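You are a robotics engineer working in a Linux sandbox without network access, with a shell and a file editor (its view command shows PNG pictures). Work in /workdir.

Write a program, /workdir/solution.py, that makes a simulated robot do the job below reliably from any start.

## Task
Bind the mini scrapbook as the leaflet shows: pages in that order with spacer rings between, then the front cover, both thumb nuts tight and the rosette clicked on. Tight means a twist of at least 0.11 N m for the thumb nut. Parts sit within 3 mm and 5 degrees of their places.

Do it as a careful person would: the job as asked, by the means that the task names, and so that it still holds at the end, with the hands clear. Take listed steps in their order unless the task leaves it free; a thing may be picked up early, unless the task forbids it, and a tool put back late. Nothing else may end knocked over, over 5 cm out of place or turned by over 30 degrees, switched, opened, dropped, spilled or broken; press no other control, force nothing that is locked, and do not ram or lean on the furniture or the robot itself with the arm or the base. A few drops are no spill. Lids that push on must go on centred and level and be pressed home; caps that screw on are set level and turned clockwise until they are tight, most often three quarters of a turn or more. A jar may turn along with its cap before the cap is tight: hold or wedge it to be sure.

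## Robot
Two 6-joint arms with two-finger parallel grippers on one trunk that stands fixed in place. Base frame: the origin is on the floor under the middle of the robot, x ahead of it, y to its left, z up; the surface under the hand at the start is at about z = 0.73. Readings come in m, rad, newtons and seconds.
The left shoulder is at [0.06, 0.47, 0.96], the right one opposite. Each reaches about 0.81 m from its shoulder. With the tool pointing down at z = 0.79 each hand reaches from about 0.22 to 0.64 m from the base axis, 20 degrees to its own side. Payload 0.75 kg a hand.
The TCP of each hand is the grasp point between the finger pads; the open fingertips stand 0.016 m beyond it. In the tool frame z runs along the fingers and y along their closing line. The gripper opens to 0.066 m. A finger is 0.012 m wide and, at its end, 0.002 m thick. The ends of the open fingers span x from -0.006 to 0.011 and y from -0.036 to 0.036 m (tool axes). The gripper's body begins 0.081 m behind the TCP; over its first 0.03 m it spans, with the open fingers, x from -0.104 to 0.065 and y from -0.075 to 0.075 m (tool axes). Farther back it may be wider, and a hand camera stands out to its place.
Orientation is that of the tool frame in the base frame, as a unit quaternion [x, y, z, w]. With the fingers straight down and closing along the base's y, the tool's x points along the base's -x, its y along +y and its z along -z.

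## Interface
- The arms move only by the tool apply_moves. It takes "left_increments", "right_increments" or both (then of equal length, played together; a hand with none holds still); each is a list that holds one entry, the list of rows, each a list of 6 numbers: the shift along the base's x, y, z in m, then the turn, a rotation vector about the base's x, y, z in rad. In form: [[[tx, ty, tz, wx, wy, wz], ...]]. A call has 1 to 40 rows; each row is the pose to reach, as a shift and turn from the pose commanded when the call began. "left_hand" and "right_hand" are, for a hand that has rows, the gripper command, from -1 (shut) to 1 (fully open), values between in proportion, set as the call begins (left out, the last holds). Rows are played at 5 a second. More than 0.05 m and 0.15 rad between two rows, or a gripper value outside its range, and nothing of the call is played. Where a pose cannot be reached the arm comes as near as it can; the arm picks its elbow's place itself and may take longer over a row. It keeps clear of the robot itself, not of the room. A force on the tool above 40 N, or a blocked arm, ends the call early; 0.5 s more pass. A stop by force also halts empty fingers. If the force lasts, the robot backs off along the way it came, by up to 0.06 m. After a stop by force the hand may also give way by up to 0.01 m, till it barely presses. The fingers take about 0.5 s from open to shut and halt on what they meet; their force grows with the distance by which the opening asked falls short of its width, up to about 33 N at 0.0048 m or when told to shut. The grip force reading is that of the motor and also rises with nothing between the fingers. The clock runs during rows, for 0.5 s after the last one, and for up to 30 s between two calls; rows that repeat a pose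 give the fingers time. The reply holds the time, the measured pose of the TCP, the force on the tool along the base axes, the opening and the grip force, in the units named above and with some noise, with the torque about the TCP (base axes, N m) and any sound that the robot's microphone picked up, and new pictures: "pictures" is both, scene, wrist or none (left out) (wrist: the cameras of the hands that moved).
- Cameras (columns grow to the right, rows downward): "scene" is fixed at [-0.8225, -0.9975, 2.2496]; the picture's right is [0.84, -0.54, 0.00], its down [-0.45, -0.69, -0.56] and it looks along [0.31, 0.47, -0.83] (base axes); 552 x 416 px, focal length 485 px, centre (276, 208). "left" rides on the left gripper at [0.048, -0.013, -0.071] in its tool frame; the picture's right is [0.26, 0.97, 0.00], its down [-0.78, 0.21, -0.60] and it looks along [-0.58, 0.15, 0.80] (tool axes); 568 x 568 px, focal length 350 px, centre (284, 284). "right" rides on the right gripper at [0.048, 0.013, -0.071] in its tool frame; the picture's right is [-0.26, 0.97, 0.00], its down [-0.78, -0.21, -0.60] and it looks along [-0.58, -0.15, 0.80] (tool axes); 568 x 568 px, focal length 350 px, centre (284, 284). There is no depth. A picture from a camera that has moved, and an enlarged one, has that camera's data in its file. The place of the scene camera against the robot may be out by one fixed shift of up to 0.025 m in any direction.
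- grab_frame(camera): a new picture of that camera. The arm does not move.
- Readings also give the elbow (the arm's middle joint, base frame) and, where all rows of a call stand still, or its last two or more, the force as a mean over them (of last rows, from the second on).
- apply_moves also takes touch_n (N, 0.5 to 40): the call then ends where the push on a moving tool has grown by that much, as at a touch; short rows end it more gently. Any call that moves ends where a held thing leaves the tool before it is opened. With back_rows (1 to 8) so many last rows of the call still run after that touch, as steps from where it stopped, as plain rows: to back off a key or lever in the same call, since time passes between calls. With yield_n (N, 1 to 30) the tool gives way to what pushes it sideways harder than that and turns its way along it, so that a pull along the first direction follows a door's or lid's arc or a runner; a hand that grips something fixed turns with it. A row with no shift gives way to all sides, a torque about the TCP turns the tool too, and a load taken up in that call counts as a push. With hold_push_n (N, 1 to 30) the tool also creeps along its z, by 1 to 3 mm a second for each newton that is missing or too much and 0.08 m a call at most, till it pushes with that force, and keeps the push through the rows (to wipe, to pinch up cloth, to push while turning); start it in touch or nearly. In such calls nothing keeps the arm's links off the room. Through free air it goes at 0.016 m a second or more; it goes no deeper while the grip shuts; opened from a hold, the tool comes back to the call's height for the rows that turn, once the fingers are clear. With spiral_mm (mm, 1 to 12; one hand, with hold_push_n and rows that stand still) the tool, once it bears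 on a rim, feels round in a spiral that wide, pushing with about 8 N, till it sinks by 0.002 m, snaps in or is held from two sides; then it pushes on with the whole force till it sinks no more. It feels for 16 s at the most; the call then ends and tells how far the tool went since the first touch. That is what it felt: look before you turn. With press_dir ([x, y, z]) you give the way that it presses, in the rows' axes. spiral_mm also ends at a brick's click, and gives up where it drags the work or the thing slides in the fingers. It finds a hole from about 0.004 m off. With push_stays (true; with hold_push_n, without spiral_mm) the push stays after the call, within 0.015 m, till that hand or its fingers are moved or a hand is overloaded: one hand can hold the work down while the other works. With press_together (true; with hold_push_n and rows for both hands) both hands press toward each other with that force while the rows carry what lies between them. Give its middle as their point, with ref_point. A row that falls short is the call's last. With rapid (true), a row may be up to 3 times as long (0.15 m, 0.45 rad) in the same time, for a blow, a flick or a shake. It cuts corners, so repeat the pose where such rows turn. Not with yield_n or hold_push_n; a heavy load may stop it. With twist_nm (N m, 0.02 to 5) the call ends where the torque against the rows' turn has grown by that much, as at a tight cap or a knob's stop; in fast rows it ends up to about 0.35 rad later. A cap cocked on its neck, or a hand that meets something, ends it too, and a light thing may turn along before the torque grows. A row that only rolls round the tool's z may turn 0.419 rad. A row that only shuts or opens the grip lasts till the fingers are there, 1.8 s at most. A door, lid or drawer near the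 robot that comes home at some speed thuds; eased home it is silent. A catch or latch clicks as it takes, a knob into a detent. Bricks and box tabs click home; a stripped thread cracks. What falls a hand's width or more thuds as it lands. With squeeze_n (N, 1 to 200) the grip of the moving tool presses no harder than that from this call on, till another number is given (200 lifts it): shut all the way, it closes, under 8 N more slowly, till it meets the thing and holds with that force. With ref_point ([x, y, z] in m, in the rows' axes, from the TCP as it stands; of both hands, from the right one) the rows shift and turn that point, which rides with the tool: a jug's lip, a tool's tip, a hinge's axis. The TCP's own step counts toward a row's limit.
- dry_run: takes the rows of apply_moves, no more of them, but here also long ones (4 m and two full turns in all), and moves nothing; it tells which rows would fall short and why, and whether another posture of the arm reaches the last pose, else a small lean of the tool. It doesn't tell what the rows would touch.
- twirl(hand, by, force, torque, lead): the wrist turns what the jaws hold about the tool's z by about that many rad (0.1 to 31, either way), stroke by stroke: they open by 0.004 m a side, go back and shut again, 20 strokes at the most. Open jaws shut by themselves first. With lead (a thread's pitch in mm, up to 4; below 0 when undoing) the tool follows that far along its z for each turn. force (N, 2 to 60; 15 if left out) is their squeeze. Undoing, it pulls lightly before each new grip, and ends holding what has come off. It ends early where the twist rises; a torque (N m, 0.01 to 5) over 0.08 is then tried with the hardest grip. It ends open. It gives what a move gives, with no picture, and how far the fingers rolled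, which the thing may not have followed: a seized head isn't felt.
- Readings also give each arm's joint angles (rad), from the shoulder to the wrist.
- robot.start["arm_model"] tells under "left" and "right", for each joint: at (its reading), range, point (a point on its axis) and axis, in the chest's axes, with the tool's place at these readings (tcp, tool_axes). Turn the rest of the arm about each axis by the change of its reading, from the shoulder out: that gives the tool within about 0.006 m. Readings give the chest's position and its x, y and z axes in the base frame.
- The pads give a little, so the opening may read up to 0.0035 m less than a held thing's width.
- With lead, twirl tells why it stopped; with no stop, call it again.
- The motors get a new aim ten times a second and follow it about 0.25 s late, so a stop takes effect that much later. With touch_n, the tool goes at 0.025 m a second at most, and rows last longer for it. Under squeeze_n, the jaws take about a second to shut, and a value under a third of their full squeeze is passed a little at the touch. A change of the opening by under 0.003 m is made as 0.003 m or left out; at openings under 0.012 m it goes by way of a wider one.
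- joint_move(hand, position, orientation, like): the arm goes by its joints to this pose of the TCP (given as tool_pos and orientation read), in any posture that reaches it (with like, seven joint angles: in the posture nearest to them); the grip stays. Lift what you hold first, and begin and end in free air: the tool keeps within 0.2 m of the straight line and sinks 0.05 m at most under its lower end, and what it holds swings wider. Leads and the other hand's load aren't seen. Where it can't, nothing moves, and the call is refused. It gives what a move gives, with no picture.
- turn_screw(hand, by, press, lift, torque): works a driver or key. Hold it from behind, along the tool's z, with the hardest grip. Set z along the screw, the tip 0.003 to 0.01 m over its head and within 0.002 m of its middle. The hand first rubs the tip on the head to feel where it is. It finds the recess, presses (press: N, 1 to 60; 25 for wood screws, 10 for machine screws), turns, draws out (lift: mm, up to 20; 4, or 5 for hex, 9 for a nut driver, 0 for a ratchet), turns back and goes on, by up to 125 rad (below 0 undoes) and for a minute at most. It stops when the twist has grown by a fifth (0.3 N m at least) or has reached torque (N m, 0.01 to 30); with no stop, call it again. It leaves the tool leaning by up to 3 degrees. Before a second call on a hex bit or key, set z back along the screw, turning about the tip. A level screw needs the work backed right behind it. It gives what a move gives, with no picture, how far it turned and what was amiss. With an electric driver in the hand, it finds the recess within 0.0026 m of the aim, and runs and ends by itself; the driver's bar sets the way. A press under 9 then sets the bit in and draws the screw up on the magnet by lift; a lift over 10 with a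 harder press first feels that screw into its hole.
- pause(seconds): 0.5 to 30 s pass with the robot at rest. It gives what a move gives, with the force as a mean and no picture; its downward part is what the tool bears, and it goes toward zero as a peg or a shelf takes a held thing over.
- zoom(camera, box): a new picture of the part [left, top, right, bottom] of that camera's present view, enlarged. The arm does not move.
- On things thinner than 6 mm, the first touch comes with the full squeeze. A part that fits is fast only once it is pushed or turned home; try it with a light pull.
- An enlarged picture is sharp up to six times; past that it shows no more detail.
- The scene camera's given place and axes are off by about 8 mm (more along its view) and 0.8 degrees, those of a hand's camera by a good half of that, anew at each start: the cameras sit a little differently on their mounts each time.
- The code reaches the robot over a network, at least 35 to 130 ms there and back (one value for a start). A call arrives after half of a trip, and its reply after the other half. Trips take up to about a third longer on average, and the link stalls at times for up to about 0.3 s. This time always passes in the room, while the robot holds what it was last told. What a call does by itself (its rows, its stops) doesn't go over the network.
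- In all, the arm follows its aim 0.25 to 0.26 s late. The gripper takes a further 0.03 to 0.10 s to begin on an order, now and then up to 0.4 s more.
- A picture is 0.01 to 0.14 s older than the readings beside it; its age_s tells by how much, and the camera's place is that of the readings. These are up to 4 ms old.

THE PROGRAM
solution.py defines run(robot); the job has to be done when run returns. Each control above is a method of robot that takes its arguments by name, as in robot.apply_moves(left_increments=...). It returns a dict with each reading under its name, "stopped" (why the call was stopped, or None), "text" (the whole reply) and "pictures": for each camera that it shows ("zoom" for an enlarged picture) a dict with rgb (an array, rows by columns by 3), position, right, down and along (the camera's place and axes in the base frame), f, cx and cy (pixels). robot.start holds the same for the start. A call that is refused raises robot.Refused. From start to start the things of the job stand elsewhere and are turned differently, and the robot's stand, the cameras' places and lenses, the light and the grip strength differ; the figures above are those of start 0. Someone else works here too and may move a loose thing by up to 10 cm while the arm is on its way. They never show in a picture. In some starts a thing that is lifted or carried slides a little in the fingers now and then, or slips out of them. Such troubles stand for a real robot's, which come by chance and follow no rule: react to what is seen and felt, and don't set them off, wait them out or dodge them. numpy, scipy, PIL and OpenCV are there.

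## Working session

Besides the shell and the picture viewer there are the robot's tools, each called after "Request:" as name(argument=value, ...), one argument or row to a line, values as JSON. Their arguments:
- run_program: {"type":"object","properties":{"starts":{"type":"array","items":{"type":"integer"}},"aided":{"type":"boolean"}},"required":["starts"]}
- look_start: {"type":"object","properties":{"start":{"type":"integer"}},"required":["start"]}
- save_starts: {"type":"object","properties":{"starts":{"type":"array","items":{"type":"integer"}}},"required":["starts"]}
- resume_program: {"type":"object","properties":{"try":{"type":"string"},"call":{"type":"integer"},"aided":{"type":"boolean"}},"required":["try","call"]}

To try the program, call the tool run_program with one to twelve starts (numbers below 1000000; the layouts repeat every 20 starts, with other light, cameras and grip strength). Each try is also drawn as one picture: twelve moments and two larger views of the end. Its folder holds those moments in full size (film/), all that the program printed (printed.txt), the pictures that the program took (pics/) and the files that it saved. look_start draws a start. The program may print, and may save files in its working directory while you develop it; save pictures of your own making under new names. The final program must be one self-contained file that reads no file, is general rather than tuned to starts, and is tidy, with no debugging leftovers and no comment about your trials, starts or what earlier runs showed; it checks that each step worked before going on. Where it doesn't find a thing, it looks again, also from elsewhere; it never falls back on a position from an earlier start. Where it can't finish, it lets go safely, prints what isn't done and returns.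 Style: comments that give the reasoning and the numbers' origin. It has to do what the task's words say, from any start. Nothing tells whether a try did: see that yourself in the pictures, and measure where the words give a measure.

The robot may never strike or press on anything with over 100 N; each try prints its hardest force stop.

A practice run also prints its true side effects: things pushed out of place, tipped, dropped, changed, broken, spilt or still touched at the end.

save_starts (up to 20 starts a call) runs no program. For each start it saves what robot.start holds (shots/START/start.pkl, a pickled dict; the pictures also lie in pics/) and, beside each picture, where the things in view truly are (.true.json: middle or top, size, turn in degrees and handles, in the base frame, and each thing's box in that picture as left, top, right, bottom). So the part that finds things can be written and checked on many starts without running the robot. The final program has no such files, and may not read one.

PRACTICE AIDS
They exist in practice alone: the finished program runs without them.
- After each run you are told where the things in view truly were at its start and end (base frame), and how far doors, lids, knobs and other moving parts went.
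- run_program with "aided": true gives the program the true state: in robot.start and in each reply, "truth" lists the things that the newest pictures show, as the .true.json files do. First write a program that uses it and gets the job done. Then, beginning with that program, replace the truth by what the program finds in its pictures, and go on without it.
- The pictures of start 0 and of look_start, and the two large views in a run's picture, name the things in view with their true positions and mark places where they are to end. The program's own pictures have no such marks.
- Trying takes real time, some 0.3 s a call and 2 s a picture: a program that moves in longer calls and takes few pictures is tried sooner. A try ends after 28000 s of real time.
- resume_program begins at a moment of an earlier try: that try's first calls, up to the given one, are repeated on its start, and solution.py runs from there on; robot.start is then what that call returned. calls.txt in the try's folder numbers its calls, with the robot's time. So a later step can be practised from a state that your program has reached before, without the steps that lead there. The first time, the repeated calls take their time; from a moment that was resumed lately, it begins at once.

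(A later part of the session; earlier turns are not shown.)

```bash
cd /workdir && cat src/d_arm.py
```

```text
# ---------------------------------------------------------------------------
# The arms
# ---------------------------------------------------------------------------
JOINTS = [0, 1, 3, 4, 5, 6]     # the third of the seven readings is a dummy
SHOULDER = 1
WRIST_TO_TCP = 0.2
OPENING = 0.066
TRAVEL = 0.105                  # TCP height at which fingers and load clear the posts by 25 mm
MAX_LEAN = np.radians(48)       # beyond this the hand's camera comes down to the table

# The shoulder's friction grows with its load. These are the radians, per N m of load, by
# which it hangs under its command going down, and by which the command must rise to lift it.
SAG, STICTION = 0.002, 0.0042
# At this lag per N m, shoulder and elbow neither sink nor creep up.
NEUTRAL = 0.0015
# How far the other joints trail their commands while they turn.
TRAIL = np.array([0.003, 0.0, 0.002, 0.006, 0.004, 0.006])
# N m for each radian by which a joint's command leads it.
STIFFNESS = np.array([250, 250, 160, 60, 60, 60])

# The middle of the pads, 3 mm behind the fingertips.
PAD = np.array([3.8, 0, 12]) * MM
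# The jaws square up a nut's 16 flats as they close, so strokes count in whole flats.
FLAT = 2 * np.pi / 16

# Where the hand cameras are meant to sit, in the tool's frame.
MOUNTS = {"left": pose((0.04803, -0.01275, -0.07095), rot(np.radians([-31.11, -23.95, 72.48]))),
          "right": pose((0.04803, 0.01275, -0.07095), rot(np.radians([-25.67, -33.34, 100.86])))}

# The outline of the right hand's open fingers as its camera sees it (the left is its
# mirror image): start and end in mm, and the way out of the finger.
FINGER_OUTLINE = [
    ((-1.1, 32.9, 13.0), (-9.8, 35.2, -14.1), -EX), ((-0.9, -32.0, 12.9), (-9.05, -33.6, -14.5), -EX),
    ((0.6, 32.85, 14.55), (6.6, 32.95, 14.7), EZ), ((0.6, -32.0, 14.2), (6.6, -32.05, 14.3), EZ),
    ((10.0, 33.3, 13.0), (15.8, 43.1, -13.0), EX), ((9.6, -33.4, 13.0), (15.7, -42.2, -13.6), EX),
]

# A wedge round one finger, from the same outline: x, distance behind its pad, z.
FINGER = MM * np.array([(-1.3, 0, 15.5), (9.3, 0, 15.5), (-1.3, 2, 15.5), (9.3, 2, 15.5),
                        (-24, 3, -55), (24, 6, -55), (-24, 27, -55), (24, 27, -55)])
OUTWARD = np.array([(x, y, z) for z in (1, -1) for y in (-1, 1) for x in (-1, 1)])


def hand_points(width):
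    """Points on the outside of the fingers and on the face of the gripper's body."""
    fingers = [(FINGER[index] + share * (FINGER[index + 4] - FINGER[index]) + width / 2 * EY) * (1, side, 1)
               for index in range(4) for share in (0, 0.1, 0.2, 0.35, 0.5, 0.75, 1) for side in (-1, 1)]
    body = [(x, y, -0.081) for x in np.linspace(-0.104, 0.065, 10) for y in np.linspace(-0.075, 0.075, 9)]
    return np.array(fingers + body)


# How far the truth may lie from the readings (one deviation): the six joints' zeros, the
# give of four joints per N m of weight, the base's shift and tilt, the camera's mount.
ERROR_SPREAD = np.r_[0.1, [0.03] * 4, 0.06, [0.004] * 4, 0.03, 0.03, 0.004, 0.01, 0.01,
                     [0.005] * 3, [0.008] * 3]
ZEROS, GIVE, BASE_SHIFT, BASE_TILT, MOUNT = (slice(a, b) for a, b in
                                             ((0, 6), (6, 10), (10, 13), (13, 15), (15, 21)))
# What a single look leaves unexplained: the readings' noise and the kit's own tolerances.
LOOK_NOISE = np.diag([0.2 * MM] * 3 + [0.0012] * 3)


class Kinematics:
    """One arm's chain of joints in the robot's base frame."""

    def __init__(self, start, side):
        model = start["arm_model"][side]
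        chest = np.array([0.0, 0.0, round(start["chest position"][2], 2)])
        self.zero, self.limits = (np.array(model[key])[JOINTS] for key in ("at", "range"))
        self.points = np.array(model["point"])[JOINTS] + chest
        axes = np.array(model["axis"])[JOINTS]
        self.axes = axes / np.linalg.norm(axes, axis=1)[:, None]
        self.tool = pose(model["tcp"] + chest,
                         Rotation.from_matrix(np.transpose(model["tool_axes"])).as_matrix())

    def chain(self, angles):
        """The tool's pose, and each joint's axis and a point on it."""
        frame, axes, points = np.eye(4), [], []
        for axis, point, angle in zip(self.axes, self.points, angles - self.zero):
            axes.append(frame[:3, :3] @ axis)
            points.append(apply(frame, point))
            turn = rot(axis * angle)
            frame = frame @ pose(point - turn @ point, turn)
        return frame @ self.tool, np.array(axes), np.array(points)

    def forward(self, angles):
        return self.chain(angles)[0]

    def inverse(self, goal, angles):
        angles = np.array(angles, float)
        for _ in range(60):
            tool, axes, points = self.chain(angles)
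            miss = np.r_[goal[:3, 3] - tool[:3, 3], rotvec(goal[:3, :3] @ tool[:3, :3].T)]
            if np.abs(miss).max() < 1e-6:
                break
            jacobian = np.c_[np.cross(axes, tool[:3, 3] - points), axes].T
            step = np.linalg.solve(jacobian.T @ jacobian + 1e-6 * np.eye(6), jacobian.T @ miss)
            angles += step * min(1, 0.3 / np.abs(step).max())
            angles[2] = max(angles[2], 0.2)     # stay with the elbow up
        return angles

    def loads(self, angles):
        """Torques of the links' weight (about 0.9 kg each) on the four middle joints."""
        tool, axes, points = self.chain(angles)
        weights = [(1, (points[1] + points[2]) / 2), (2, (points[2] + points[4]) / 2),
                   (4, (2 * points[4] + tool[:3, 3]) / 3)]
        return np.array([sum(np.cross(at - points[joint], -9 * EZ) @ axes[joint]
                             for link, at in weights if link >= joint) for joint in (1, 2, 3, 4)])


class Calibration:
    """Learns, from looks at the mat and the fingers, where the tool truly is."""

    def __init__(self, kinematics, side):
        self.kinematics, self.nominal_mount = kinematics, MOUNTS[side]
        self.nominal_base = pose(-MAT_HEIGHT * EZ)      # until the mat is found
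        self.errors = np.zeros(len(ERROR_SPREAD))
        self.covariance = np.diag(ERROR_SPREAD ** 2)
        self.looks = []

    @property
    def mount(self):
        return self.nominal_mount @ from_twist(self.errors[MOUNT])

    @property
    def base(self):
        shoulder = pose(self.kinematics.points[SHOULDER])
        offset = from_twist(np.r_[self.errors[BASE_SHIFT], self.errors[BASE_TILT], 0])
        return self.nominal_base @ shoulder @ offset @ inv(shoulder)

    def offsets(self, loads):
        return self.errors[ZEROS] + np.r_[0, self.errors[GIVE] * loads, 0]

    def tool(self, angles):
        return self.base @ self.kinematics.forward(angles + self.offsets(self.kinematics.loads(angles)))

    def effects(self, angles, point):
        """The twist of a point of the tool for a turn of each joint, one in a row."""
        tool, axes, points = self.kinematics.chain(angles + self.errors[ZEROS])
        turn = self.base[:3, :3].T
        return np.c_[np.cross(axes, apply(tool, point) - points) @ turn, axes @ turn]

    def angles(self, goal, near):
        """The joint readings at which the tool is truly at the goal."""
        true = self.kinematics.inverse(inv(self.base) @ goal, near + self.errors[ZEROS])
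        return true - self.offsets(self.kinematics.loads(true - self.errors[ZEROS]))

    def camera(self, angles, loads):
        """The camera's pose, and its twist (own frame) for each of the errors."""
        tool, axes, points = self.kinematics.chain(angles + self.offsets(loads))
        camera = tool @ self.mount
        axes = np.vstack([axes, EX, EY])
        points = np.vstack([points, points[[SHOULDER, SHOULDER]]])
        turns = adjoint(inv(camera)) @ np.c_[np.cross(points, axes), axes].T
        shifts = adjoint(inv(camera))[:, :3]
        return self.base @ camera, np.c_[turns[:, :6], turns[:, 1:5] * loads, shifts,
                                         turns[:, 6:], np.eye(6)]

    def spread(self, angles):
        """The camera's pose and the twists (own frame) by which it may be off."""
        camera, jacobian = self.camera(angles, self.kinematics.loads(angles))
        return camera, np.linalg.cholesky(jacobian @ self.covariance @ jacobian.T + LOOK_NOISE ** 2)

    def learn(self, angles, fit):
        """Adds a fit of the mat, or with no angles one of the fingers, and solves anew."""
        seen = inv(fit.pose)
        # Neighbouring edge samples share their faults, so they count a quarter each.
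        information = adjoint(seen).T @ fit.information @ adjoint(seen) / 4
        covariance = np.linalg.inv(information + np.eye(6)) + LOOK_NOISE ** 2
        loads = None if angles is None else self.kinematics.loads(angles)
        self.looks.append((angles, loads, seen, np.linalg.inv(np.linalg.cholesky(covariance))))
        for _ in range(3):
            normal, pull = np.diag(ERROR_SPREAD ** -2.0), self.errors / ERROR_SPREAD ** 2
            for look in self.looks:
                miss, jacobian = self.residual(*look)
                # One look that disagrees with the others loses its say.
                weight = 1 if look is self.looks[-1] and len(self.looks) < 8 else 1 / (1 + miss @ miss / 40)
                normal, pull = normal + weight * jacobian.T @ jacobian, pull + weight * jacobian.T @ miss
            self.covariance = np.linalg.inv(normal)
            self.errors = self.errors - self.covariance @ pull

    def residual(self, angles, loads, seen, whiten):
        if angles is None:
            camera, jacobian = self.mount, np.eye(len(self.errors))[MOUNT]
        else:
            camera, jacobian = self.camera(angles, loads)
        return whiten @ to_twist(inv(seen) @ camera), whiten @ jacobian


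class Arm:
    def __init__(self, robot, side):
        self.robot, self.side = robot, side
        self.sign = 1 if side == "left" else -1
        self.kinematics = Kinematics(robot.start, side)
        self.calibration = Calibration(self.kinematics, side)
        self.read(robot.start)
        self.goal = self.angles.copy()      # the readings that were last asked for
        self.command = self.angles.copy()   # what was sent to get them
        self.rising = False
        self.grey = None
        self.lens = self.view(robot.start["pictures"][side])
        self.parked = False
        self.load, self.held = None, None   # the thing in the hand, and its pose in the tool
        self.heard = ""

    def read(self, reply):
        self.reply = reply
        tool = pose(reply[self.side + "_tool_pos"],
                    Rotation.from_quat(reply[self.side + "_orientation"]).as_matrix())
        # The tool's pose is read more finely than the joints, so the angles come from it.
        self.angles = self.kinematics.inverse(tool, np.array(reply[self.side + "_joint angles"])[JOINTS])
        self.width = reply[self.side + "_gripper_width"]
        self.force = np.array(reply[self.side + "_ft_force"])
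        # Only the light roll joint bears the twist about the fingers, so it reads best.
        self.twist = -tool[:3, 2] @ reply[self.side + "_moment"]

    def take_over(self):
        """Rows count from the last command. That is unknown at first and after a stop,
        so one is given outright, which keeps the arm where it is."""
        self.goal, self.rising = self.angles, False
        self.command = self.neutral
        tool = self.kinematics.forward(self.command)
        try:
            self.read(self.robot.joint_move(
                hand=self.side, position=tool[:3, 3].tolist(),
                orientation=Rotation.from_matrix(tool[:3, :3]).as_quat().tolist(),
                like=np.insert(self.command, 2, 0).tolist()))
        except self.robot.Refused:
            self.command = self.angles

    @property
    def neutral(self):
        """The command that leaves the arm where it is."""
        return self.angles - NEUTRAL * np.r_[0, self.kinematics.loads(self.angles)[:2], 0, 0, 0]

    @property
    def tool(self):
        return self.calibration.tool(self.angles)

    @property
    def lead(self):
        """How far the command lies under the tool."""
        return (self.tool - self.calibration.tool(self.command))[2, 3]

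    @property
    def aim(self):
        return self.calibration.tool(self.goal)

    @property
    def camera(self):
        return self.tool @ self.calibration.mount

    @property
    def shoulder(self):
        return apply(self.calibration.base, self.kinematics.points[SHOULDER])

    @property
    def holding(self):
        """The pads give by up to 3.5 mm; a thing that has turned in them reads otherwise."""
        return self.load is not None and -self.load.give < self.width - self.load.width < 2 * MM

    @property
    def snapped(self):
        return "snap" in self.heard or "click" in self.heard

    def reaches(self, tool, slack=0.0):
        """The straight arm has 0.606 m to the wrist and wavers, so it is stretched that
        far only where the hand already leans a lot."""
        reach = min(0.565 + 0.04 * (np.pi - tilt_of(tool)) + slack, 0.599)
        return norm(apply(tool, -WRIST_TO_TCP * EZ) - self.shoulder) <= reach

    def leeway(self, tool):
        """How far the joints are from their limits in that pose; below 0 if they do not have it."""
        if not self.reaches(tool) or not self.reaches(raised(tool, TRAVEL - tool[2, 3])):
            return -1.0
        angles = self.calibration.angles(tool, np.array([self.bearing(tool[:3, 3]), 0.5, 1.3, 0, 1.2, 0]))
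        # With a straight wrist the hand could not be steered.
        if np.abs(to_twist(inv(tool) @ self.calibration.tool(angles))).max() > 0.002 or angles[4] < 0.25:
            return -1.0
        low, high = self.kinematics.limits.T
        return min((angles - low).min(), (high - angles).min())

    def bearing(self, point):
        x, y, _ = point - self.shoulder
        return np.arctan2(y, x)

    def send(self, commands, width=None, **options):
        """Plays joint commands as rows, split where the interface's limits ask for it."""
        longest = 0.92 * np.array([0.05, 0.15]) * (3 if options.get("rapid") else 1)
        if width is not None:
            options[self.side + "_hand"] = float(np.clip(2 * width / OPENING - 1, -1, 1))
        steps = [self.command]
        for command in commands:
            change = to_twist(inv(self.kinematics.forward(steps[-1])) @ self.kinematics.forward(command))
            count = 1 + int(max(norm(change[:3]) / longest[0], norm(change[3:]) / longest[1]))
            steps += list(np.linspace(steps[-1], command, count + 1)[1:])
        for first in range(1, len(steps), 40):
            chunk = steps[first:first + 40]
            origin = self.kinematics.forward(self.command)
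            rows = [[*(tool[:3, 3] - origin[:3, 3]), *rotvec(tool[:3, :3] @ origin[:3, :3].T)]
                    for tool in map(self.kinematics.forward, chunk)]
            options[self.side + "_increments"] = [np.array(rows).tolist()]
            self.read(self.robot.apply_moves(**options))
            self.command, self.parked = chunk[-1], False
            self.heard += self.reply["text"]
            if self.reply["stopped"] or "out of reach" in self.reply["text"]:
                self.take_over()
                return False
        return True

    def follow(self, tools, **options):
        """Moves through true poses of the tool, allowing for the joints' lag."""
        commands = []
        for tool in tools:
            goal = self.calibration.angles(tool, self.goal)
            if abs(goal[SHOULDER] - self.goal[SHOULDER]) > 0.002:
                self.rising = goal[SHOULDER] < self.goal[SHOULDER]
            self.goal = goal
            sag = (SAG + STICTION * self.rising) * self.kinematics.loads(goal)[0]
            commands.append(goal - sag * np.eye(6)[SHOULDER])
        return self.send(commands, **options)

    def path(self, *stops, step=0.03):
        """Poses from the last aim through the stops. The wrist goes in straight lines,
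        which keeps it within reach, and the fingertips' height changes evenly."""
        tools, start = [], self.aim
        for stop in stops:
            turn = rotvec(stop[:3, :3] @ start[:3, :3].T)
            wrists = [apply(end, -WRIST_TO_TCP * EZ) for end in (start, stop)]
            count = 1 + int(max(norm(stop[:3, 3] - start[:3, 3]) / step, norm(turn) / 0.11))
            for share in np.arange(1, count + 1) / count:
                axes = rot(share * turn) @ start[:3, :3]
                at = wrists[0] + share * (wrists[1] - wrists[0]) + WRIST_TO_TCP * axes[:, 2]
                at[2] = start[2, 3] + share * (stop[2, 3] - start[2, 3])
                tools.append(pose(at, axes))
            start = stop
        return tools

    def move(self, *stops, step=0.03, rest=1, **options):
        return self.follow(self.path(*stops, step=step) + [stops[-1]] * rest, **options)

    def steer(self, point, drop, shift=np.zeros(3), yaw=0.0, **options):
        """One step down. The wrist alone makes the sideways shift of a point of the tool,
        since the big joints stick for several millimetres; it tilts 0.3 degrees per mm."""
        calibration = self.calibration
        command = calibration.angles(raised(calibration.tool(self.command), -drop), self.command)
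        effect = calibration.effects(self.angles, point)[3:, [0, 1, 5]]
        command[3:] += np.linalg.lstsq(effect.T, np.r_[shift[:2], yaw], rcond=0.02)[0]
        rows = 1 + int(abs(drop) / (4 * MM))
        done = self.send(np.linspace(self.command, command, rows + 1)[1:], **options)
        self.goal, self.rising = self.angles, False
        return done

    def miss(self, goal, point):
        """How far a point of the tool is from where the goal has it, and the turn about z."""
        tool = self.tool
        return apply(tool, point) - apply(goal, point), rotvec(tool[:3, :3] @ goal[:3, :3].T)[2]

    def descend(self, goal, point, clearance, tolerance, play=0.05, stride=12 * MM):
        """Brings a point of the tool down through free air to `clearance` over its goal.

        The shoulder has 25 mm of play when it reverses, so the hand only goes down. It
        wavers by 0.7 mm on the way, and more after steering, so it steers by the mean of
        its misses. False if it ends over 1 mm beyond the tolerance.
        """
        mean, count, free = np.zeros(2), 0, self.force[2]
        for _ in range(16):
            shift, yaw = self.miss(goal, point)
            trace('desc', shift, yaw, self)
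            mean, count = (count * mean + shift[:2]) / (count + 1), min(count + 1, 2)
            left = shift[2] - clearance
            centred = norm(mean) < tolerance + 0.02 * max(left, 0) and abs(yaw) < play
            if left < (MM if centred else -1.5 * MM):
                break
            if centred:
                moved = self.steer(point, np.clip(0.7 * left, 1.2 * MM, stride))
            else:
                moved = self.steer(point, np.clip(0.35 * left, 0, stride / 2), -0.85 * mean, -0.7 * yaw)
                mean, count = 0.15 * mean, 0.4
            # The hand has landed if the command runs on ahead, or the push passes the joints' friction.
            if not moved or self.lead > 12 * MM or self.force[2] > free + 11:
                return moved and left < 3 * MM and norm(mean) < tolerance + MM
        return norm(mean) < tolerance + MM and left < 3 * MM

    def sink(self, goal, point, preload, step):
        """Goes on straight down to the goal; False if something holds the tool up.

        The arm is a spring of about 0.6 N per mm, so the lead of the command, which stops
        growing at `preload`, sets the push.
        """
        lead = 0.0
        for _ in range(20):
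            left = self.miss(goal, point)[0][2]
            trace('sink %.1f' % (lead * 1000), *self.miss(goal, point), self)
            drop = np.clip(0.75 * left, 1.5 * MM, step)
            if left < 0.8 * MM or lead > preload or not self.steer(point, drop):
                break
            lead = max(0.9 * lead + drop - (left - self.miss(goal, point)[0][2]), 0)
        return left < 0.8 * MM

    def set_width(self, width, **options):
        """A row that stands still lasts until the fingers are there."""
        self.send([self.command] * 2, width, **options)
        self.goal = self.angles

    def pushing(self, angles, point):
        """How far each joint's command must lead it for one newton straight down. A command
        that simply lay lower would also push outward, by two thirds as much, and tip the book."""
        return -self.calibration.effects(angles, point)[:, 2] / STIFFNESS

    def press(self, point, force):
        """Bears down with a point of the tool, harder and harder, until something snaps."""
        lead, rest = self.pushing(self.angles, point), self.neutral
        for push in np.arange(4, force + 1, 2.5):
            if self.snapped or not self.send([rest + push * lead] * 2):
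                break
            trace3(push, point, self)
        self.send(np.linspace(self.command, self.neutral, 4))
        self.goal = self.angles

    def prod(self, point, shift, force):
        """Eases off, shifts a point of the tool sideways, and bears down with it again.
        The wrist keeps its last command, so that small shifts add up against its play."""
        self.send([np.r_[self.neutral[:3], self.command[3:]]])
        self.steer(point, 0, shift)
        eased = self.command
        if self.send([eased + force * self.pushing(self.angles, point)] * 2):
            self.send([np.r_[self.neutral[:3], eased[3:]]])
        self.goal = self.angles

    def pivot(self, angles, centre, azimuth):
        """Puts the pads at `centre`, level and facing that way, by all joints but the
        shoulder; None if that cannot be done."""
        free, angles = np.arange(6) != SHOULDER, angles.copy()
        across = np.c_[EZ, rot(azimuth * EZ) @ EX]
        for _ in range(8):
            tool, effect = self.calibration.tool(angles), self.calibration.effects(angles, PAD)[free]
            miss = np.r_[apply(tool, PAD) - centre, tool[:3, 1] @ across]
            if norm(miss) < 0.1 * MM:
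                return angles if self.reaches(tool, slack=1) else None
            effect = np.c_[effect[:, :3], np.cross(effect[:, 3:], tool[:3, 1]) @ across]
            angles[free] -= np.linalg.solve(effect.T, miss).clip(-0.4, 0.4)
        return None

    def swing(self, stance, centre, drift, flats, phase):
        """Joint readings that turn the jaws clockwise about `centre`, by up to so many flats,
        while the pads move by `drift` for each flat. Halfway they face `phase` off the reach.

        The sticky shoulder stays as in the stance. A hand that has to lean then leans more
        toward the stroke's ends, and the pads pivot on the nut; 10 degrees are allowed.
        """
        middle = self.bearing(centre) + phase
        stroke = [self.pivot(stance, centre, middle)]
        if stroke[0] is None:
            return []
        least = tilt_of(self.calibration.tool(stroke[0])) - np.radians(10)
        for count in range(1, flats + 1):
            # 2 % more makes up for the wrist's play.
            ends = [self.pivot(stroke[end], centre - way * count * drift / 2,
                               middle + way * count * 0.51 * FLAT) for end, way in ((0, 1), (-1, -1))]
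            if any(end is None or tilt_of(self.calibration.tool(end)) < least for end in ends):
                break
            stroke = [ends[0], *stroke, ends[1]]
        return np.array(stroke)

    def sweep(self, stroke, width, push=0, **options):
        """Works the jaws and then plays a stroke, bearing down with `push` newtons."""
        lead = push * np.array([self.pushing(angles, PAD) for angles in stroke])
        lead[:, SHOULDER] *= 0.4    # its friction bears the rest, and it stays put
        lag = self.neutral - self.angles + TRAIL * np.sign(np.diff(stroke, axis=0, prepend=[self.angles]))
        self.heard = ""
        # Opening jaws first give up the last stroke's push, or the hand would drop.
        done = self.send([self.command if push else self.neutral] * 2 + list(stroke + lag + lead),
                         width, **options)
        self.goal = self.angles
        return done

    def picture(self, points=None):
        """The hand camera's view, enlarged round the given points if that gains anything."""
        if points is not None:
            pixels = self.lens.project(apply(inv(self.camera), points))
            low, high = pixels.min(0).clip(0), np.minimum(pixels.max(0), self.lens.size)
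            # Enlarging shows no more detail past six times.
            side = int(max((high - low).max() + 40, self.lens.size[0] / 6))
            if side < 0.7 * self.lens.size[0]:
                left, top = ((low + high - side) / 2).clip(0, self.lens.size - side).astype(int).tolist()
                reply = self.robot.zoom(camera=self.side, box=[left, top, left + side, top + side])
                return self.view(reply["pictures"]["zoom"])
        return self.view(self.robot.grab_frame(camera=self.side)["pictures"][self.side])

    def view(self, picture):
        if self.grey is None:
            self.grey = mat_colour(picture["rgb"])
        view = View(picture, self.grey)
        margin = 2 * np.sqrt(np.diag(self.calibration.covariance)[MOUNT][:3].max())
        finger = FINGER + margin * OUTWARD + self.width / 2 * EY
        for side in (-1, 1):
            view.hide(apply(inv(self.calibration.mount), finger * (1, side, 1)))
        return view

    def fit_fingers(self, views):
        """Fits the open fingers in the mean of several views, where all else blurs away."""
        view = View({"rgb": np.mean([view.rgb for view in views], 0), "f": views[0].focal,
                     "cx": views[0].centre[0] + 0.5, "cy": views[0].centre[1] + 0.5}, self.grey)
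        mirror = np.array([1, -self.sign, 1]) * MM
        samples = np.concatenate([segment(start * mirror, end * mirror, out, -0.7 * BRIGHTNESS, MM)
                                  for start, end, out in FINGER_OUTLINE])
        mount = self.calibration.mount
        # The mount may be 10 mm off, which is 40 pixels.
        return Fit(view, lambda eye: samples, inv(mount), adjoint(mount) * ERROR_SPREAD[MOUNT],
                   (60, 40, 20, 10, 5, 3))

    def fit_mat(self, view, things):
        camera, spread = self.calibration.spread(self.angles)
        # How the errors move the view's middle, in pixels, sets where and how far to search.
        distance = camera[2, 3] / max(-camera[2, 2], 0.5)
        motion = view.focal * (spread[:2] / distance + spread[[4, 3]] * [[1], [-1]])
        reaches = [reach for reach in (20, 14, 10, 7, 5) if reach < 4.5 * norm(motion)] + [4, 3]
        spread = 2 * adjoint(camera) @ spread @ np.linalg.svd(motion)[2].T
        fits = []
        for seed in SEEDS:
            fits.append(Fit(view, lambda eye: visible_edges(things, eye), inv(camera), spread,
                            reaches, 0.75 * np.array(seed)))
            if fits[-1].support > 0.7:
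                break
        return max(fits, key=lambda fit: fit.support)
```

```bash
cd /workdir && cat src/e_job.py src/z_run.py && cat dev/x21.py dev/hook.py && cat build.sh
```

```text
# ---------------------------------------------------------------------------
# The job
# ---------------------------------------------------------------------------
APPROACH = 0.03     # moves end this far above a goal, since they may be 10 mm off
LEEWAY = 0.04       # rad that a joint should have left for steering and pressing
TIGHT = 0.11        # N m, as the task has it

# The robot's own platform in its base frame, as it shows in the pictures.
PLATFORM = Thing("platform", "wood")
PLATFORM.boxes = [np.array([(-1, -1, 0), (0.19, 1, 0.835)])]

# Where to aim, in mm outward and sideways, at one try after another. A hand that meets
# something is pushed outward, so it begins a little inward.
TRIES = MM * np.array([(-0.3, 0, 0), (-0.3, 0, 0), (-1.1, 0, 0), (0.6, 0, 0),
                       (-0.3, 0.8, 0), (-0.3, -0.8, 0), (-1.8, 0, 0), (1.3, 0, 0)])


class Unfinished(Exception):
    """A step could not be done."""


class Bench:
    """The two arms, what they know of the kit, and their ways of looking and moving."""

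    def __init__(self, robot):
        self.robot = robot
        self.left, self.right = Arm(robot, "left"), Arm(robot, "right")
        self.arms = self.right, self.left
        self.mat, self.back = Mat(), BackCover()
        self.sheets = [Sheet(colour) for colour in SHEET_COLOURS]
        self.rings = [Ring(flat_pose(x, y, RING_STAND_HEIGHT)) for x, y in RING_STANDS]
        self.nuts, self.rosette, self.stud = [Nut(), Nut()], Rosette(), Stud()
        self.undone = [*self.sheets, *self.rings, *self.nuts, self.rosette]

    def things(self, but=None):
        things = (self.mat, self.back, *self.sheets, *self.rings, *self.nuts, self.rosette)
        return [thing for thing in things if thing.place is not None and thing is not but]

    def other(self, arm):
        return self.left if arm is self.right else self.right

    def nearest(self, point):
        return min(self.arms, key=lambda arm: norm(point - arm.shoulder))

    def room(self, arm, tool, width, but):
        """The least distance from the hand to the platform or any thing but one."""
        points = apply(tool, hand_points(width))
        PLATFORM.place = arm.calibration.base
        return min(thing.distance(points).min() for thing in (PLATFORM, *self.things(but)))

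    def over(self, arm, point, azimuth, lean=0.0, slack=0.0):
        """The tool at a point, leaning at least as asked and as far as the reach needs."""
        while lean < MAX_LEAN and not arm.reaches(pose(point, leaning(azimuth, lean)), slack):
            lean += 0.02
        return pose(point, leaning(azimuth, lean))

    def travel(self, arm, goal, height=TRAVEL, **options):
        """Up, across and down, once the other arm is out of the way."""
        if not self.other(arm).parked:
            self.park(self.other(arm))
        return arm.move(*self.arch(arm.aim, goal, height), **options)

    @staticmethod
    def arch(start, goal, height):
        if norm((start - goal)[:3, 3] * (1, 1, 0)) < 0.015:
            height = min(height, max(start[2, 3], goal[2, 3] + 0.015))
        return [raised(end, height - end[2, 3]) for end in (start, goal) if end[2, 3] < height] + [goal]

    def park(self, arm):
        """Over the arm's own end of the table, well clear of the other's work."""
        goal = arm.calibration.base @ pose((0.33, 0.36 * arm.sign, MAT_HEIGHT + 0.17),
                                           leaning(-0.4 * arm.sign, 0.0))
        for _ in range(3):
            if arm.move(*self.arch(arm.aim, goal, TRAVEL), step=0.045, rest=0):
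                break
        arm.parked = True

    def calibrate(self, arm):
        """Finds the kit and the arm's errors; after a failure it begins afresh from elsewhere."""
        for x, y in ((0.30, 0.2), (0.36, 0.2), (0.26, 0.28), (0.30, 0.12), (0.40, 0.28), (0.24, 0.15)):
            arm.calibration, arm.grey = Calibration(arm.kinematics, arm.side), None
            self.travel(arm, pose((x, y * arm.sign, 0.23), leaning(0.0, 0.0)), step=0.045, rest=2)
            if self.find_kit(arm) and self.survey(arm):
                return
        raise Unfinished(f"the {arm.side} hand's camera does not make out the kit")

    def find_kit(self, arm):
        """Looks for the fingers, the mat, and at least two of the sheets on this arm's side."""
        view = arm.picture()
        fingers = arm.fit_fingers([arm.lens, view])
        if fingers.support < 0.8:
            return False
        arm.calibration.learn(None, fingers)
        arm.calibration.nominal_base = inv(find_mat(view, raised(arm.camera, MAT_HEIGHT)))
        places = {colour: place for colour, place in sheets_on_stands(view, arm.camera).items()
                  if place[1, 3] * arm.sign > 0}
        if len(places) < 2:
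            return False
        for sheet in self.sheets:
            sheet.place = places.get(sheet.colour, sheet.place)
        return self.learn(arm, view)

    def survey(self, arm):
        """Learns the arm's errors from the kit, seen from postures like those of the work."""
        looks = 0
        for x, y, z, turn, lean in ((-0.04, 0.12, 0.17, 0, 0), (-0.10, 0.22, 0.09, 40, 0),
                                    (-0.10, 0.30, 0.07, 0, 15), (0.05, 0.29, 0.08, -40, 25),
                                    (0.04, 0.20, 0.09, 0, 10), (-0.07, 0.03, 0.10, 0, 0),
                                    (0.01, 0.03, 0.11, -35, 25), (0.01, 0.03, 0.11, 25, 25)):
            point = np.array([x, y * arm.sign, z])
            azimuth = arm.bearing(point) + np.radians(turn) * arm.sign
            self.travel(arm, self.over(arm, point, azimuth, np.radians(lean)), z, step=0.045, rest=2)
            looks += self.learn(arm, arm.picture())
        return looks >= 6

    def learn(self, arm, view):
        """Adds a view to the arm's calibration if the kit's edges are found in it."""
        fit = arm.fit_mat(view, self.things())
        found = fit.support > 0.55 and fit.count > 60
        if found:
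            arm.calibration.learn(arm.angles, fit)
        return found

    def see(self, arm, view, thing, guess, doubt):
        """Takes up the thing's place if the view shows it near the guess."""
        known, thing.place = thing.place, guess
        place, support = locate(view, arm.camera, thing, self.things(but=thing), doubt)
        trace('see %s %.2f' % (thing.name, support), to_twist(inv(guess) @ place)[:3], tilt_of(place), arm)
        thing.place = place if support > thing.proof else known
        return support > thing.proof

    def see_posts(self, arm, view):
        """The back cover shifts in the jig's play as things go on."""
        return self.see(arm, view, self.back, pose(JIG), doubts((1.2, 1.2, 0.2), (0.1, 0.1, 0.8)))

    def resting(self, thing, place, eye):
        """Slides a place along the line of sight on to the highest top that would bear it."""
        tops = [(other.place[2, 3] + high[2], other) for other in self.things(but=thing)
                if isinstance(other, Sheet) for _, high in other.boxes]
        for height, other in sorted(tops, key=lambda top: -top[0]):
            point = place[:3, 3] + (eye - place[:3, 3]) * height / eye[2]
            if other.distance(point) < MM:
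                return pose(point, place[:3, :3])
        return place

    def search(self, thing):
        """Looks over the whole mat for a part, beginning where it was last known to be."""
        # A part not seen yet is first sought in the free space beside the jig.
        last = JIG - 0.12 * EX if thing.place is None else thing.place[:3, 3]
        thing.place = None
        spots = [np.array([x, y, 0.0]) for x in (-0.06, 0.08) for y in (-0.3, -0.15, 0.0, 0.15, 0.3)]
        spots.sort(key=lambda spot: norm(spot - last))
        for turn, spot in product((0, 0.9), [last * (1, 1, 0)] + spots):
            arm = self.nearest(spot) if not turn or abs(spot[1]) > 0.1 else self.other(self.nearest(spot))
            azimuth = arm.bearing(spot) - turn * arm.sign * (abs(spot[1]) > 0.1)
            point = spot + rot(azimuth * EZ) @ (-0.02, 0, 0.16)
            self.travel(arm, self.over(arm, point, azimuth), step=0.045, rest=2, width=OPENING)
            if self.recognise(arm, thing):
                return
        raise Unfinished(f"the {thing.name} is nowhere to be seen")

    def recognise(self, arm, thing):
        """Tries the patches of the thing's colour in view for its shape, enlarged."""
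        twins = [other for other in self.things() if other.name == thing.name]
        guesses = [self.resting(thing, place, arm.camera[:3, 3])
                   for place in likely_places(arm.picture(), arm.camera, thing)]
        guesses = [guess for guess in guesses if not any(
            other.distance(apply(guess, 3 * MM * EZ)) < 5 * MM for other in twins)]
        guesses.sort(key=lambda guess: self.mat.distance(guess[:3, 3]) < 5 * MM)
        for guess in guesses[:5]:
            view = arm.picture(thing.corners(guess))
            for end, lift in product(thing.ends, (0, 6 * MM)):      # on the mat, or on a stand
                eye = arm.camera[:3, 3]
                lifted = pose((eye - guess[:3, 3]) * lift / eye[2]) @ guess @ flat_pose(0, 0, 0, end)
                if self.see(arm, view, thing, lifted, lying(thing, 2, 4)):
                    if all(other.distance(apply(thing.place, 3 * MM * EZ)) > 3 * MM for other in twins):
                        return True
                    thing.place = None
        return False


    def prepare(self):
        for arm in self.arms:
            arm.take_over()
        for arm in self.arms:
            self.calibrate(arm)

    def layers(self):
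        """The sheets and rings in the leaflet's order; gives every part its seat."""
        # Of the two ways to share the posts, the one whose longer reach is shorter.
        holes = min((HOLES, HOLES[::-1]), key=lambda holes: max(
            norm(JIG + hole - arm.shoulder) for arm, hole in zip(self.arms, holes)))
        layers, height, rings = [], SHEET, sorted(self.rings, key=lambda ring: ring.place[0, 3])
        for sheet in self.sheets:
            first = self.nearest(sheet.place[:3, 3]) if sheet.place is not None else self.right
            layers.append(sheet.assign(self.back, height * EZ, POST_TOP))
            height += SHEET
            if not sheet.is_cover:
                for arm in (first, self.other(first)):
                    ring = next(ring for ring in rings if ring not in layers
                                and self.nearest(ring.place[:3, 3]) is arm)
                    layers.append(ring.assign(self.back, holes[self.arms.index(arm)] + height * EZ, POST_TOP))
                height += RING
        for nut, hole in zip(self.nuts, HOLES[::-1]):
            nut.assign(self.back, hole + height * EZ, POST_TOP)
        self.rosette.assign(self.stud, 0 * EZ, STUD_HEIGHT)
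        return layers

    def bind(self):
        """Does the steps in their order, and strikes each part off the list once it is checked."""
        self.prepare()
        for part in self.layers():
            self.stack(part)
            self.undone.remove(part)
        for nut in self.nuts:
            self.run_down(nut)
        self.square()
        for nut in self.nuts:
            self.screw(nut)
            self.undone.remove(nut)
        self.click(self.rosette)
        self.undone.remove(self.rosette)

    def withdraw(self):
        """Lets go of whatever is still held, and takes both hands away from the book."""
        for arm in self.arms:
            if arm.holding and arm.tool[2, 3] > TRAVEL - APPROACH / 2:
                self.put_down(arm)
            if not arm.parked:
                arm.set_width(max(arm.width, min(arm.width + 0.012, OPENING)))
        for arm in sorted(self.arms, key=lambda arm: arm.parked):
            self.park(arm)


def run(robot):
    job = Job(robot)
    try:
        job.bind()
        print("The scrapbook is bound.")
    except Exception as reason:     # whatever it was, the hands must still let go safely
        print(f"Stopped: {reason}. Not done: {', '.join(part.name for part in job.undone)}.")
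    try:
        job.withdraw()
    except robot.Refused as reason:
        print(f"The hands could not be taken away: {reason}")
def run(robot):
    robot=Spy(robot,4000); job=Job(robot)
    try:
        job.prepare()
        cover=job.sheets[-1]; job.stack(cover.assign(job.back,SHEET*EZ,POST_TOP))
        first=TRIES[0].copy(); cx=Job.coax
        def coax(self,arm):
            TRIES[0]=first; r=cx(self,arm); arm.picture(); log('COAX',r,nuts(robot.r.grab_frame(camera=arm.side))); print('coax',r); return r
        Job.coax=coax
        for k,(nut,hole) in enumerate(zip(job.nuts,HOLES[::-1])):
            a=(START%4*2+k*3+START%2)*np.pi/4
            TRIES[0]=2.0*MM*np.array([np.cos(a),np.sin(a),0]); log('OFFSET',TRIES[0]*1e3)
            job.run_down(nut.assign(job.back,hole+.051*EZ,POST_TOP))
        TRIES[0]=first
        for nut in job.nuts: job.screw(nut)
        print('tight')
    except Exception: log(traceback.format_exc()); print(traceback.format_exc()[-200:])
    job.withdraw(); save(job,'job.pkl')


import pickle, time, sys, types, traceback
np.set_printoptions(precision=1, suppress=True, linewidth=200)
LOG=open('log.txt','w',buffering=1); NOW=[0.0]; SEENT={}; NP=[0]
def log(*a): print('%6.1f'%NOW[0],*a,file=LOG)
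def trace(tag, shift, turn, arm): log('  ',arm.side[0], tag, shift*1000, '%.1f'%np.degrees(turn), *((arm.force,'w %.1f lead %.1f'%(arm.width*1e3,arm.lead*1e3),[(np.round(np.array(t[1])*1e3).astype(int).tolist(),t[3]) for t in truth(arm.reply) if t[0]=='rosette' and getattr(arm.load,'name','')=='rosette']) if tag[:3]!='see' else ''))
def err(arm, goal=None):
    g = arm.aim if goal is None else goal; t = arm.tool
    return np.r_[(t[:3,3]-g[:3,3])*1000, np.degrees(rotvec(t[:3,:3]@g[:3,:3].T))]
def save(job, name):
    r = job.robot; job.robot = job.left.robot = job.right.robot = None
    pickle.dump(job, open(name, 'wb')); job.robot = job.left.robot = job.right.robot = r
def truth(rep):
    T = rep.get('truth') or []; T = T if isinstance(T, list) else T['things']
    return [(t['name'].split()[-1], t['centre'], t.get('yaw'), t.get('tilt')) for t in T if 'centre' in t]
_m = sys.modules['sol'] = types.ModuleType('sol')
for _k, _v in list(globals().items()):
    if isinstance(_v, type) and _v.__module__ == __name__: _v.__module__ = 'sol'; setattr(_m, _k, _v)
def load_job(robot, name):
    job = pickle.load(open(name, 'rb')); job.robot = job.left.robot = job.right.robot = robot; return job
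_learn = Calibration.learn
def learn(self, angles, fit):
    before = None if angles is None else self.tool(angles)
    _learn(self, angles, fit)
    if angles is not None: log('look sup %.2f n %d shift' % (fit.support, fit.count), (self.tool(angles)[:3,3]-before[:3,3])*1000)
Calibration.learn = learn
_read = Arm.read
def read(self, reply):
    _read(self, reply); NOW[0]=reply['time_s']
    for l in reply.get('text','').split('\n'):
        if not l.startswith(('stops so far','time_s','left_','right_','chest')) and 'joints allow' not in l and l.strip() and reply is not self.robot.start: log('TEXT', l[:260])
Arm.read = read
_view = Arm.view
def view(self, picture):
    v=_view(self,picture); NP[0]+=1
    ok,jpg=cv2.imencode('.jpg',v.rgb[...,::-1],[cv2.IMWRITE_JPEG_QUALITY,97])
    pickle.dump(dict(side=self.side,jpg=jpg,f=v.focal,c=v.centre,angles=self.angles,tool=self.tool,cam=self.camera,width=self.width,grey=self.grey,held=getattr(self,'held',None),t=NOW[0]),open('views.pkl','ab'))
    log('PIC',NP[0]-1); return v
Arm.view=view
class Spy:
    def __init__(s,r,limit=3600): s.n=0; s.t0=time.time(); s.limit=limit; s.r=r; s.start=r.start; s.Refused=r.Refused; s.last=[]
    def __getattr__(s,k):
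        f=getattr(s.r,k)
        def g(**kw):
            s.n+=1
            if time.time()-s.t0>s.limit or s.n>4000: log('WATCHDOG'); raise KeyboardInterrupt
            rep=f(**kw)
            if k in('grab_frame','zoom'):
                s.last=T=truth(rep)
                new=[t for t in T if t[0] in('page','ring','cover','nut','rosette','board','leaflet') and (t[0],tuple(t[1]),t[2],t[3]) not in SEENT]
                for t in new: SEENT[t[0],tuple(t[1]),t[2],t[3]]=1
                if new: log('TRUTH',' '.join('%s(%d,%d,%d|%d|%d)'%(t[0],*np.round(np.array(t[1])*1e3),t[2] or 0,t[3] or 0) for t in new))
            return rep
        return g
def wrap(cls,name):
    f=getattr(cls,name)
    def g(self,*a,**k):
        log('>',name,*[getattr(x,'name',getattr(x,'side','')) for x in a]); r=f(self,*a,**k)
        if name=='plan': log('  plan',r[0].side,'lean %.0f slide %.0f'%(np.degrees(r[1]),r[2]*1e3),'at',a[0].place[:3,3]*1e3,'yaw %.0f tilt %.0f'%(np.degrees(yaw_of(a[0].place)),np.degrees(tilt_of(a[0].place))))
        elif name in('take','thread','seated','tighten','click'): log('<',name,r)
        return r
    setattr(cls,name,g)
for _n in ('plan','pick','take','thread','put_down','lower','seated','nudge','regrip','search','stack','mount','release','screw','tighten','click'):
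    if hasattr(Job,_n): wrap(Job,_n)
_sw=Arm.set_width
def sw(self,w,**k): _sw(self,w,**k); log('  width %.1f -> %.1f force %.1f'%(w*1e3,self.width*1e3,self.reply[self.side+'_grasp_force']))
Arm.set_width=sw

def nuts(rep): return [(*np.round(np.array(t[1])*1e3).astype(int).tolist(),int(t[2]),t[3]) for t in truth(rep) if t[0]=='nut' and t[1][2]>.77]
def trace2(tag,A,centre):
    T=A.tool; m=apply(T,PAD)-centre; c=np.cross(T[:3,1],EZ)
    log(tag,'%.1f %.1f z%.1f'%(m@c*1e3,m@T[:3,1]*1e3,m[2]*1e3),'az %.0f lean %.0f'%(np.degrees(np.arctan2(c[1],c[0])),180-np.degrees(tilt_of(T))),'w %.1f g %.0f'%(A.width*1e3,A.reply[A.side+'_grasp_force']),'tw %.2f'%A.twist,'e',np.round((A.command-A.angles)*1e3).astype(int),nuts(A.reply))
for _n in ('stance',): wrap(Job,_n)

def trace3(push,point,A):
    T=A.tool; J=A.calibration.effects(A.angles,np.zeros(3)); W=np.r_[A.force,A.reply[A.side+'_moment']]
    W=np.r_[A.calibration.base[:3,:3]@W[:3],A.calibration.base[:3,:3]@W[3:]]
    log('press',push,apply(T,point)*1e3,'F',A.force,'e',np.round((A.command-A.angles)*1e3).astype(int),'tau',np.round(J@W,2).tolist(),'w %.1f'%(A.width*1e3),[(np.round(np.array(t[1])*1e3).astype(int).tolist(),t[3]) for t in truth(A.reply) if t[0] in('rosette','cover')])
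for _n in ('run_down',): wrap(Job,_n)
import os
START=int(os.getcwd().split('start')[-1]) if 'start' in os.getcwd() else 0
BOARD=np.array([*next(c for c,ks in (((433,-20),(0,)),((383,-70),(1,4,8,11,17,19)),((383,-20),(2,3,5,7,12,13,14)),((483,-70),(6,9,16)),((433,-70),(10,)),((483,-20),(15,)),((433,30),(18,))) if START%20 in ks),748])
#!/bin/sh
cd /workdir
if [ -n "$1" ]; then cat src/[a-z]_*.py dev/hook.py "$@" > solution.py
else cat src/[a-z]_*.py | grep -v '^ *trace[23]\?(' > solution.py; fi
python3 -m py_compile solution.py
```

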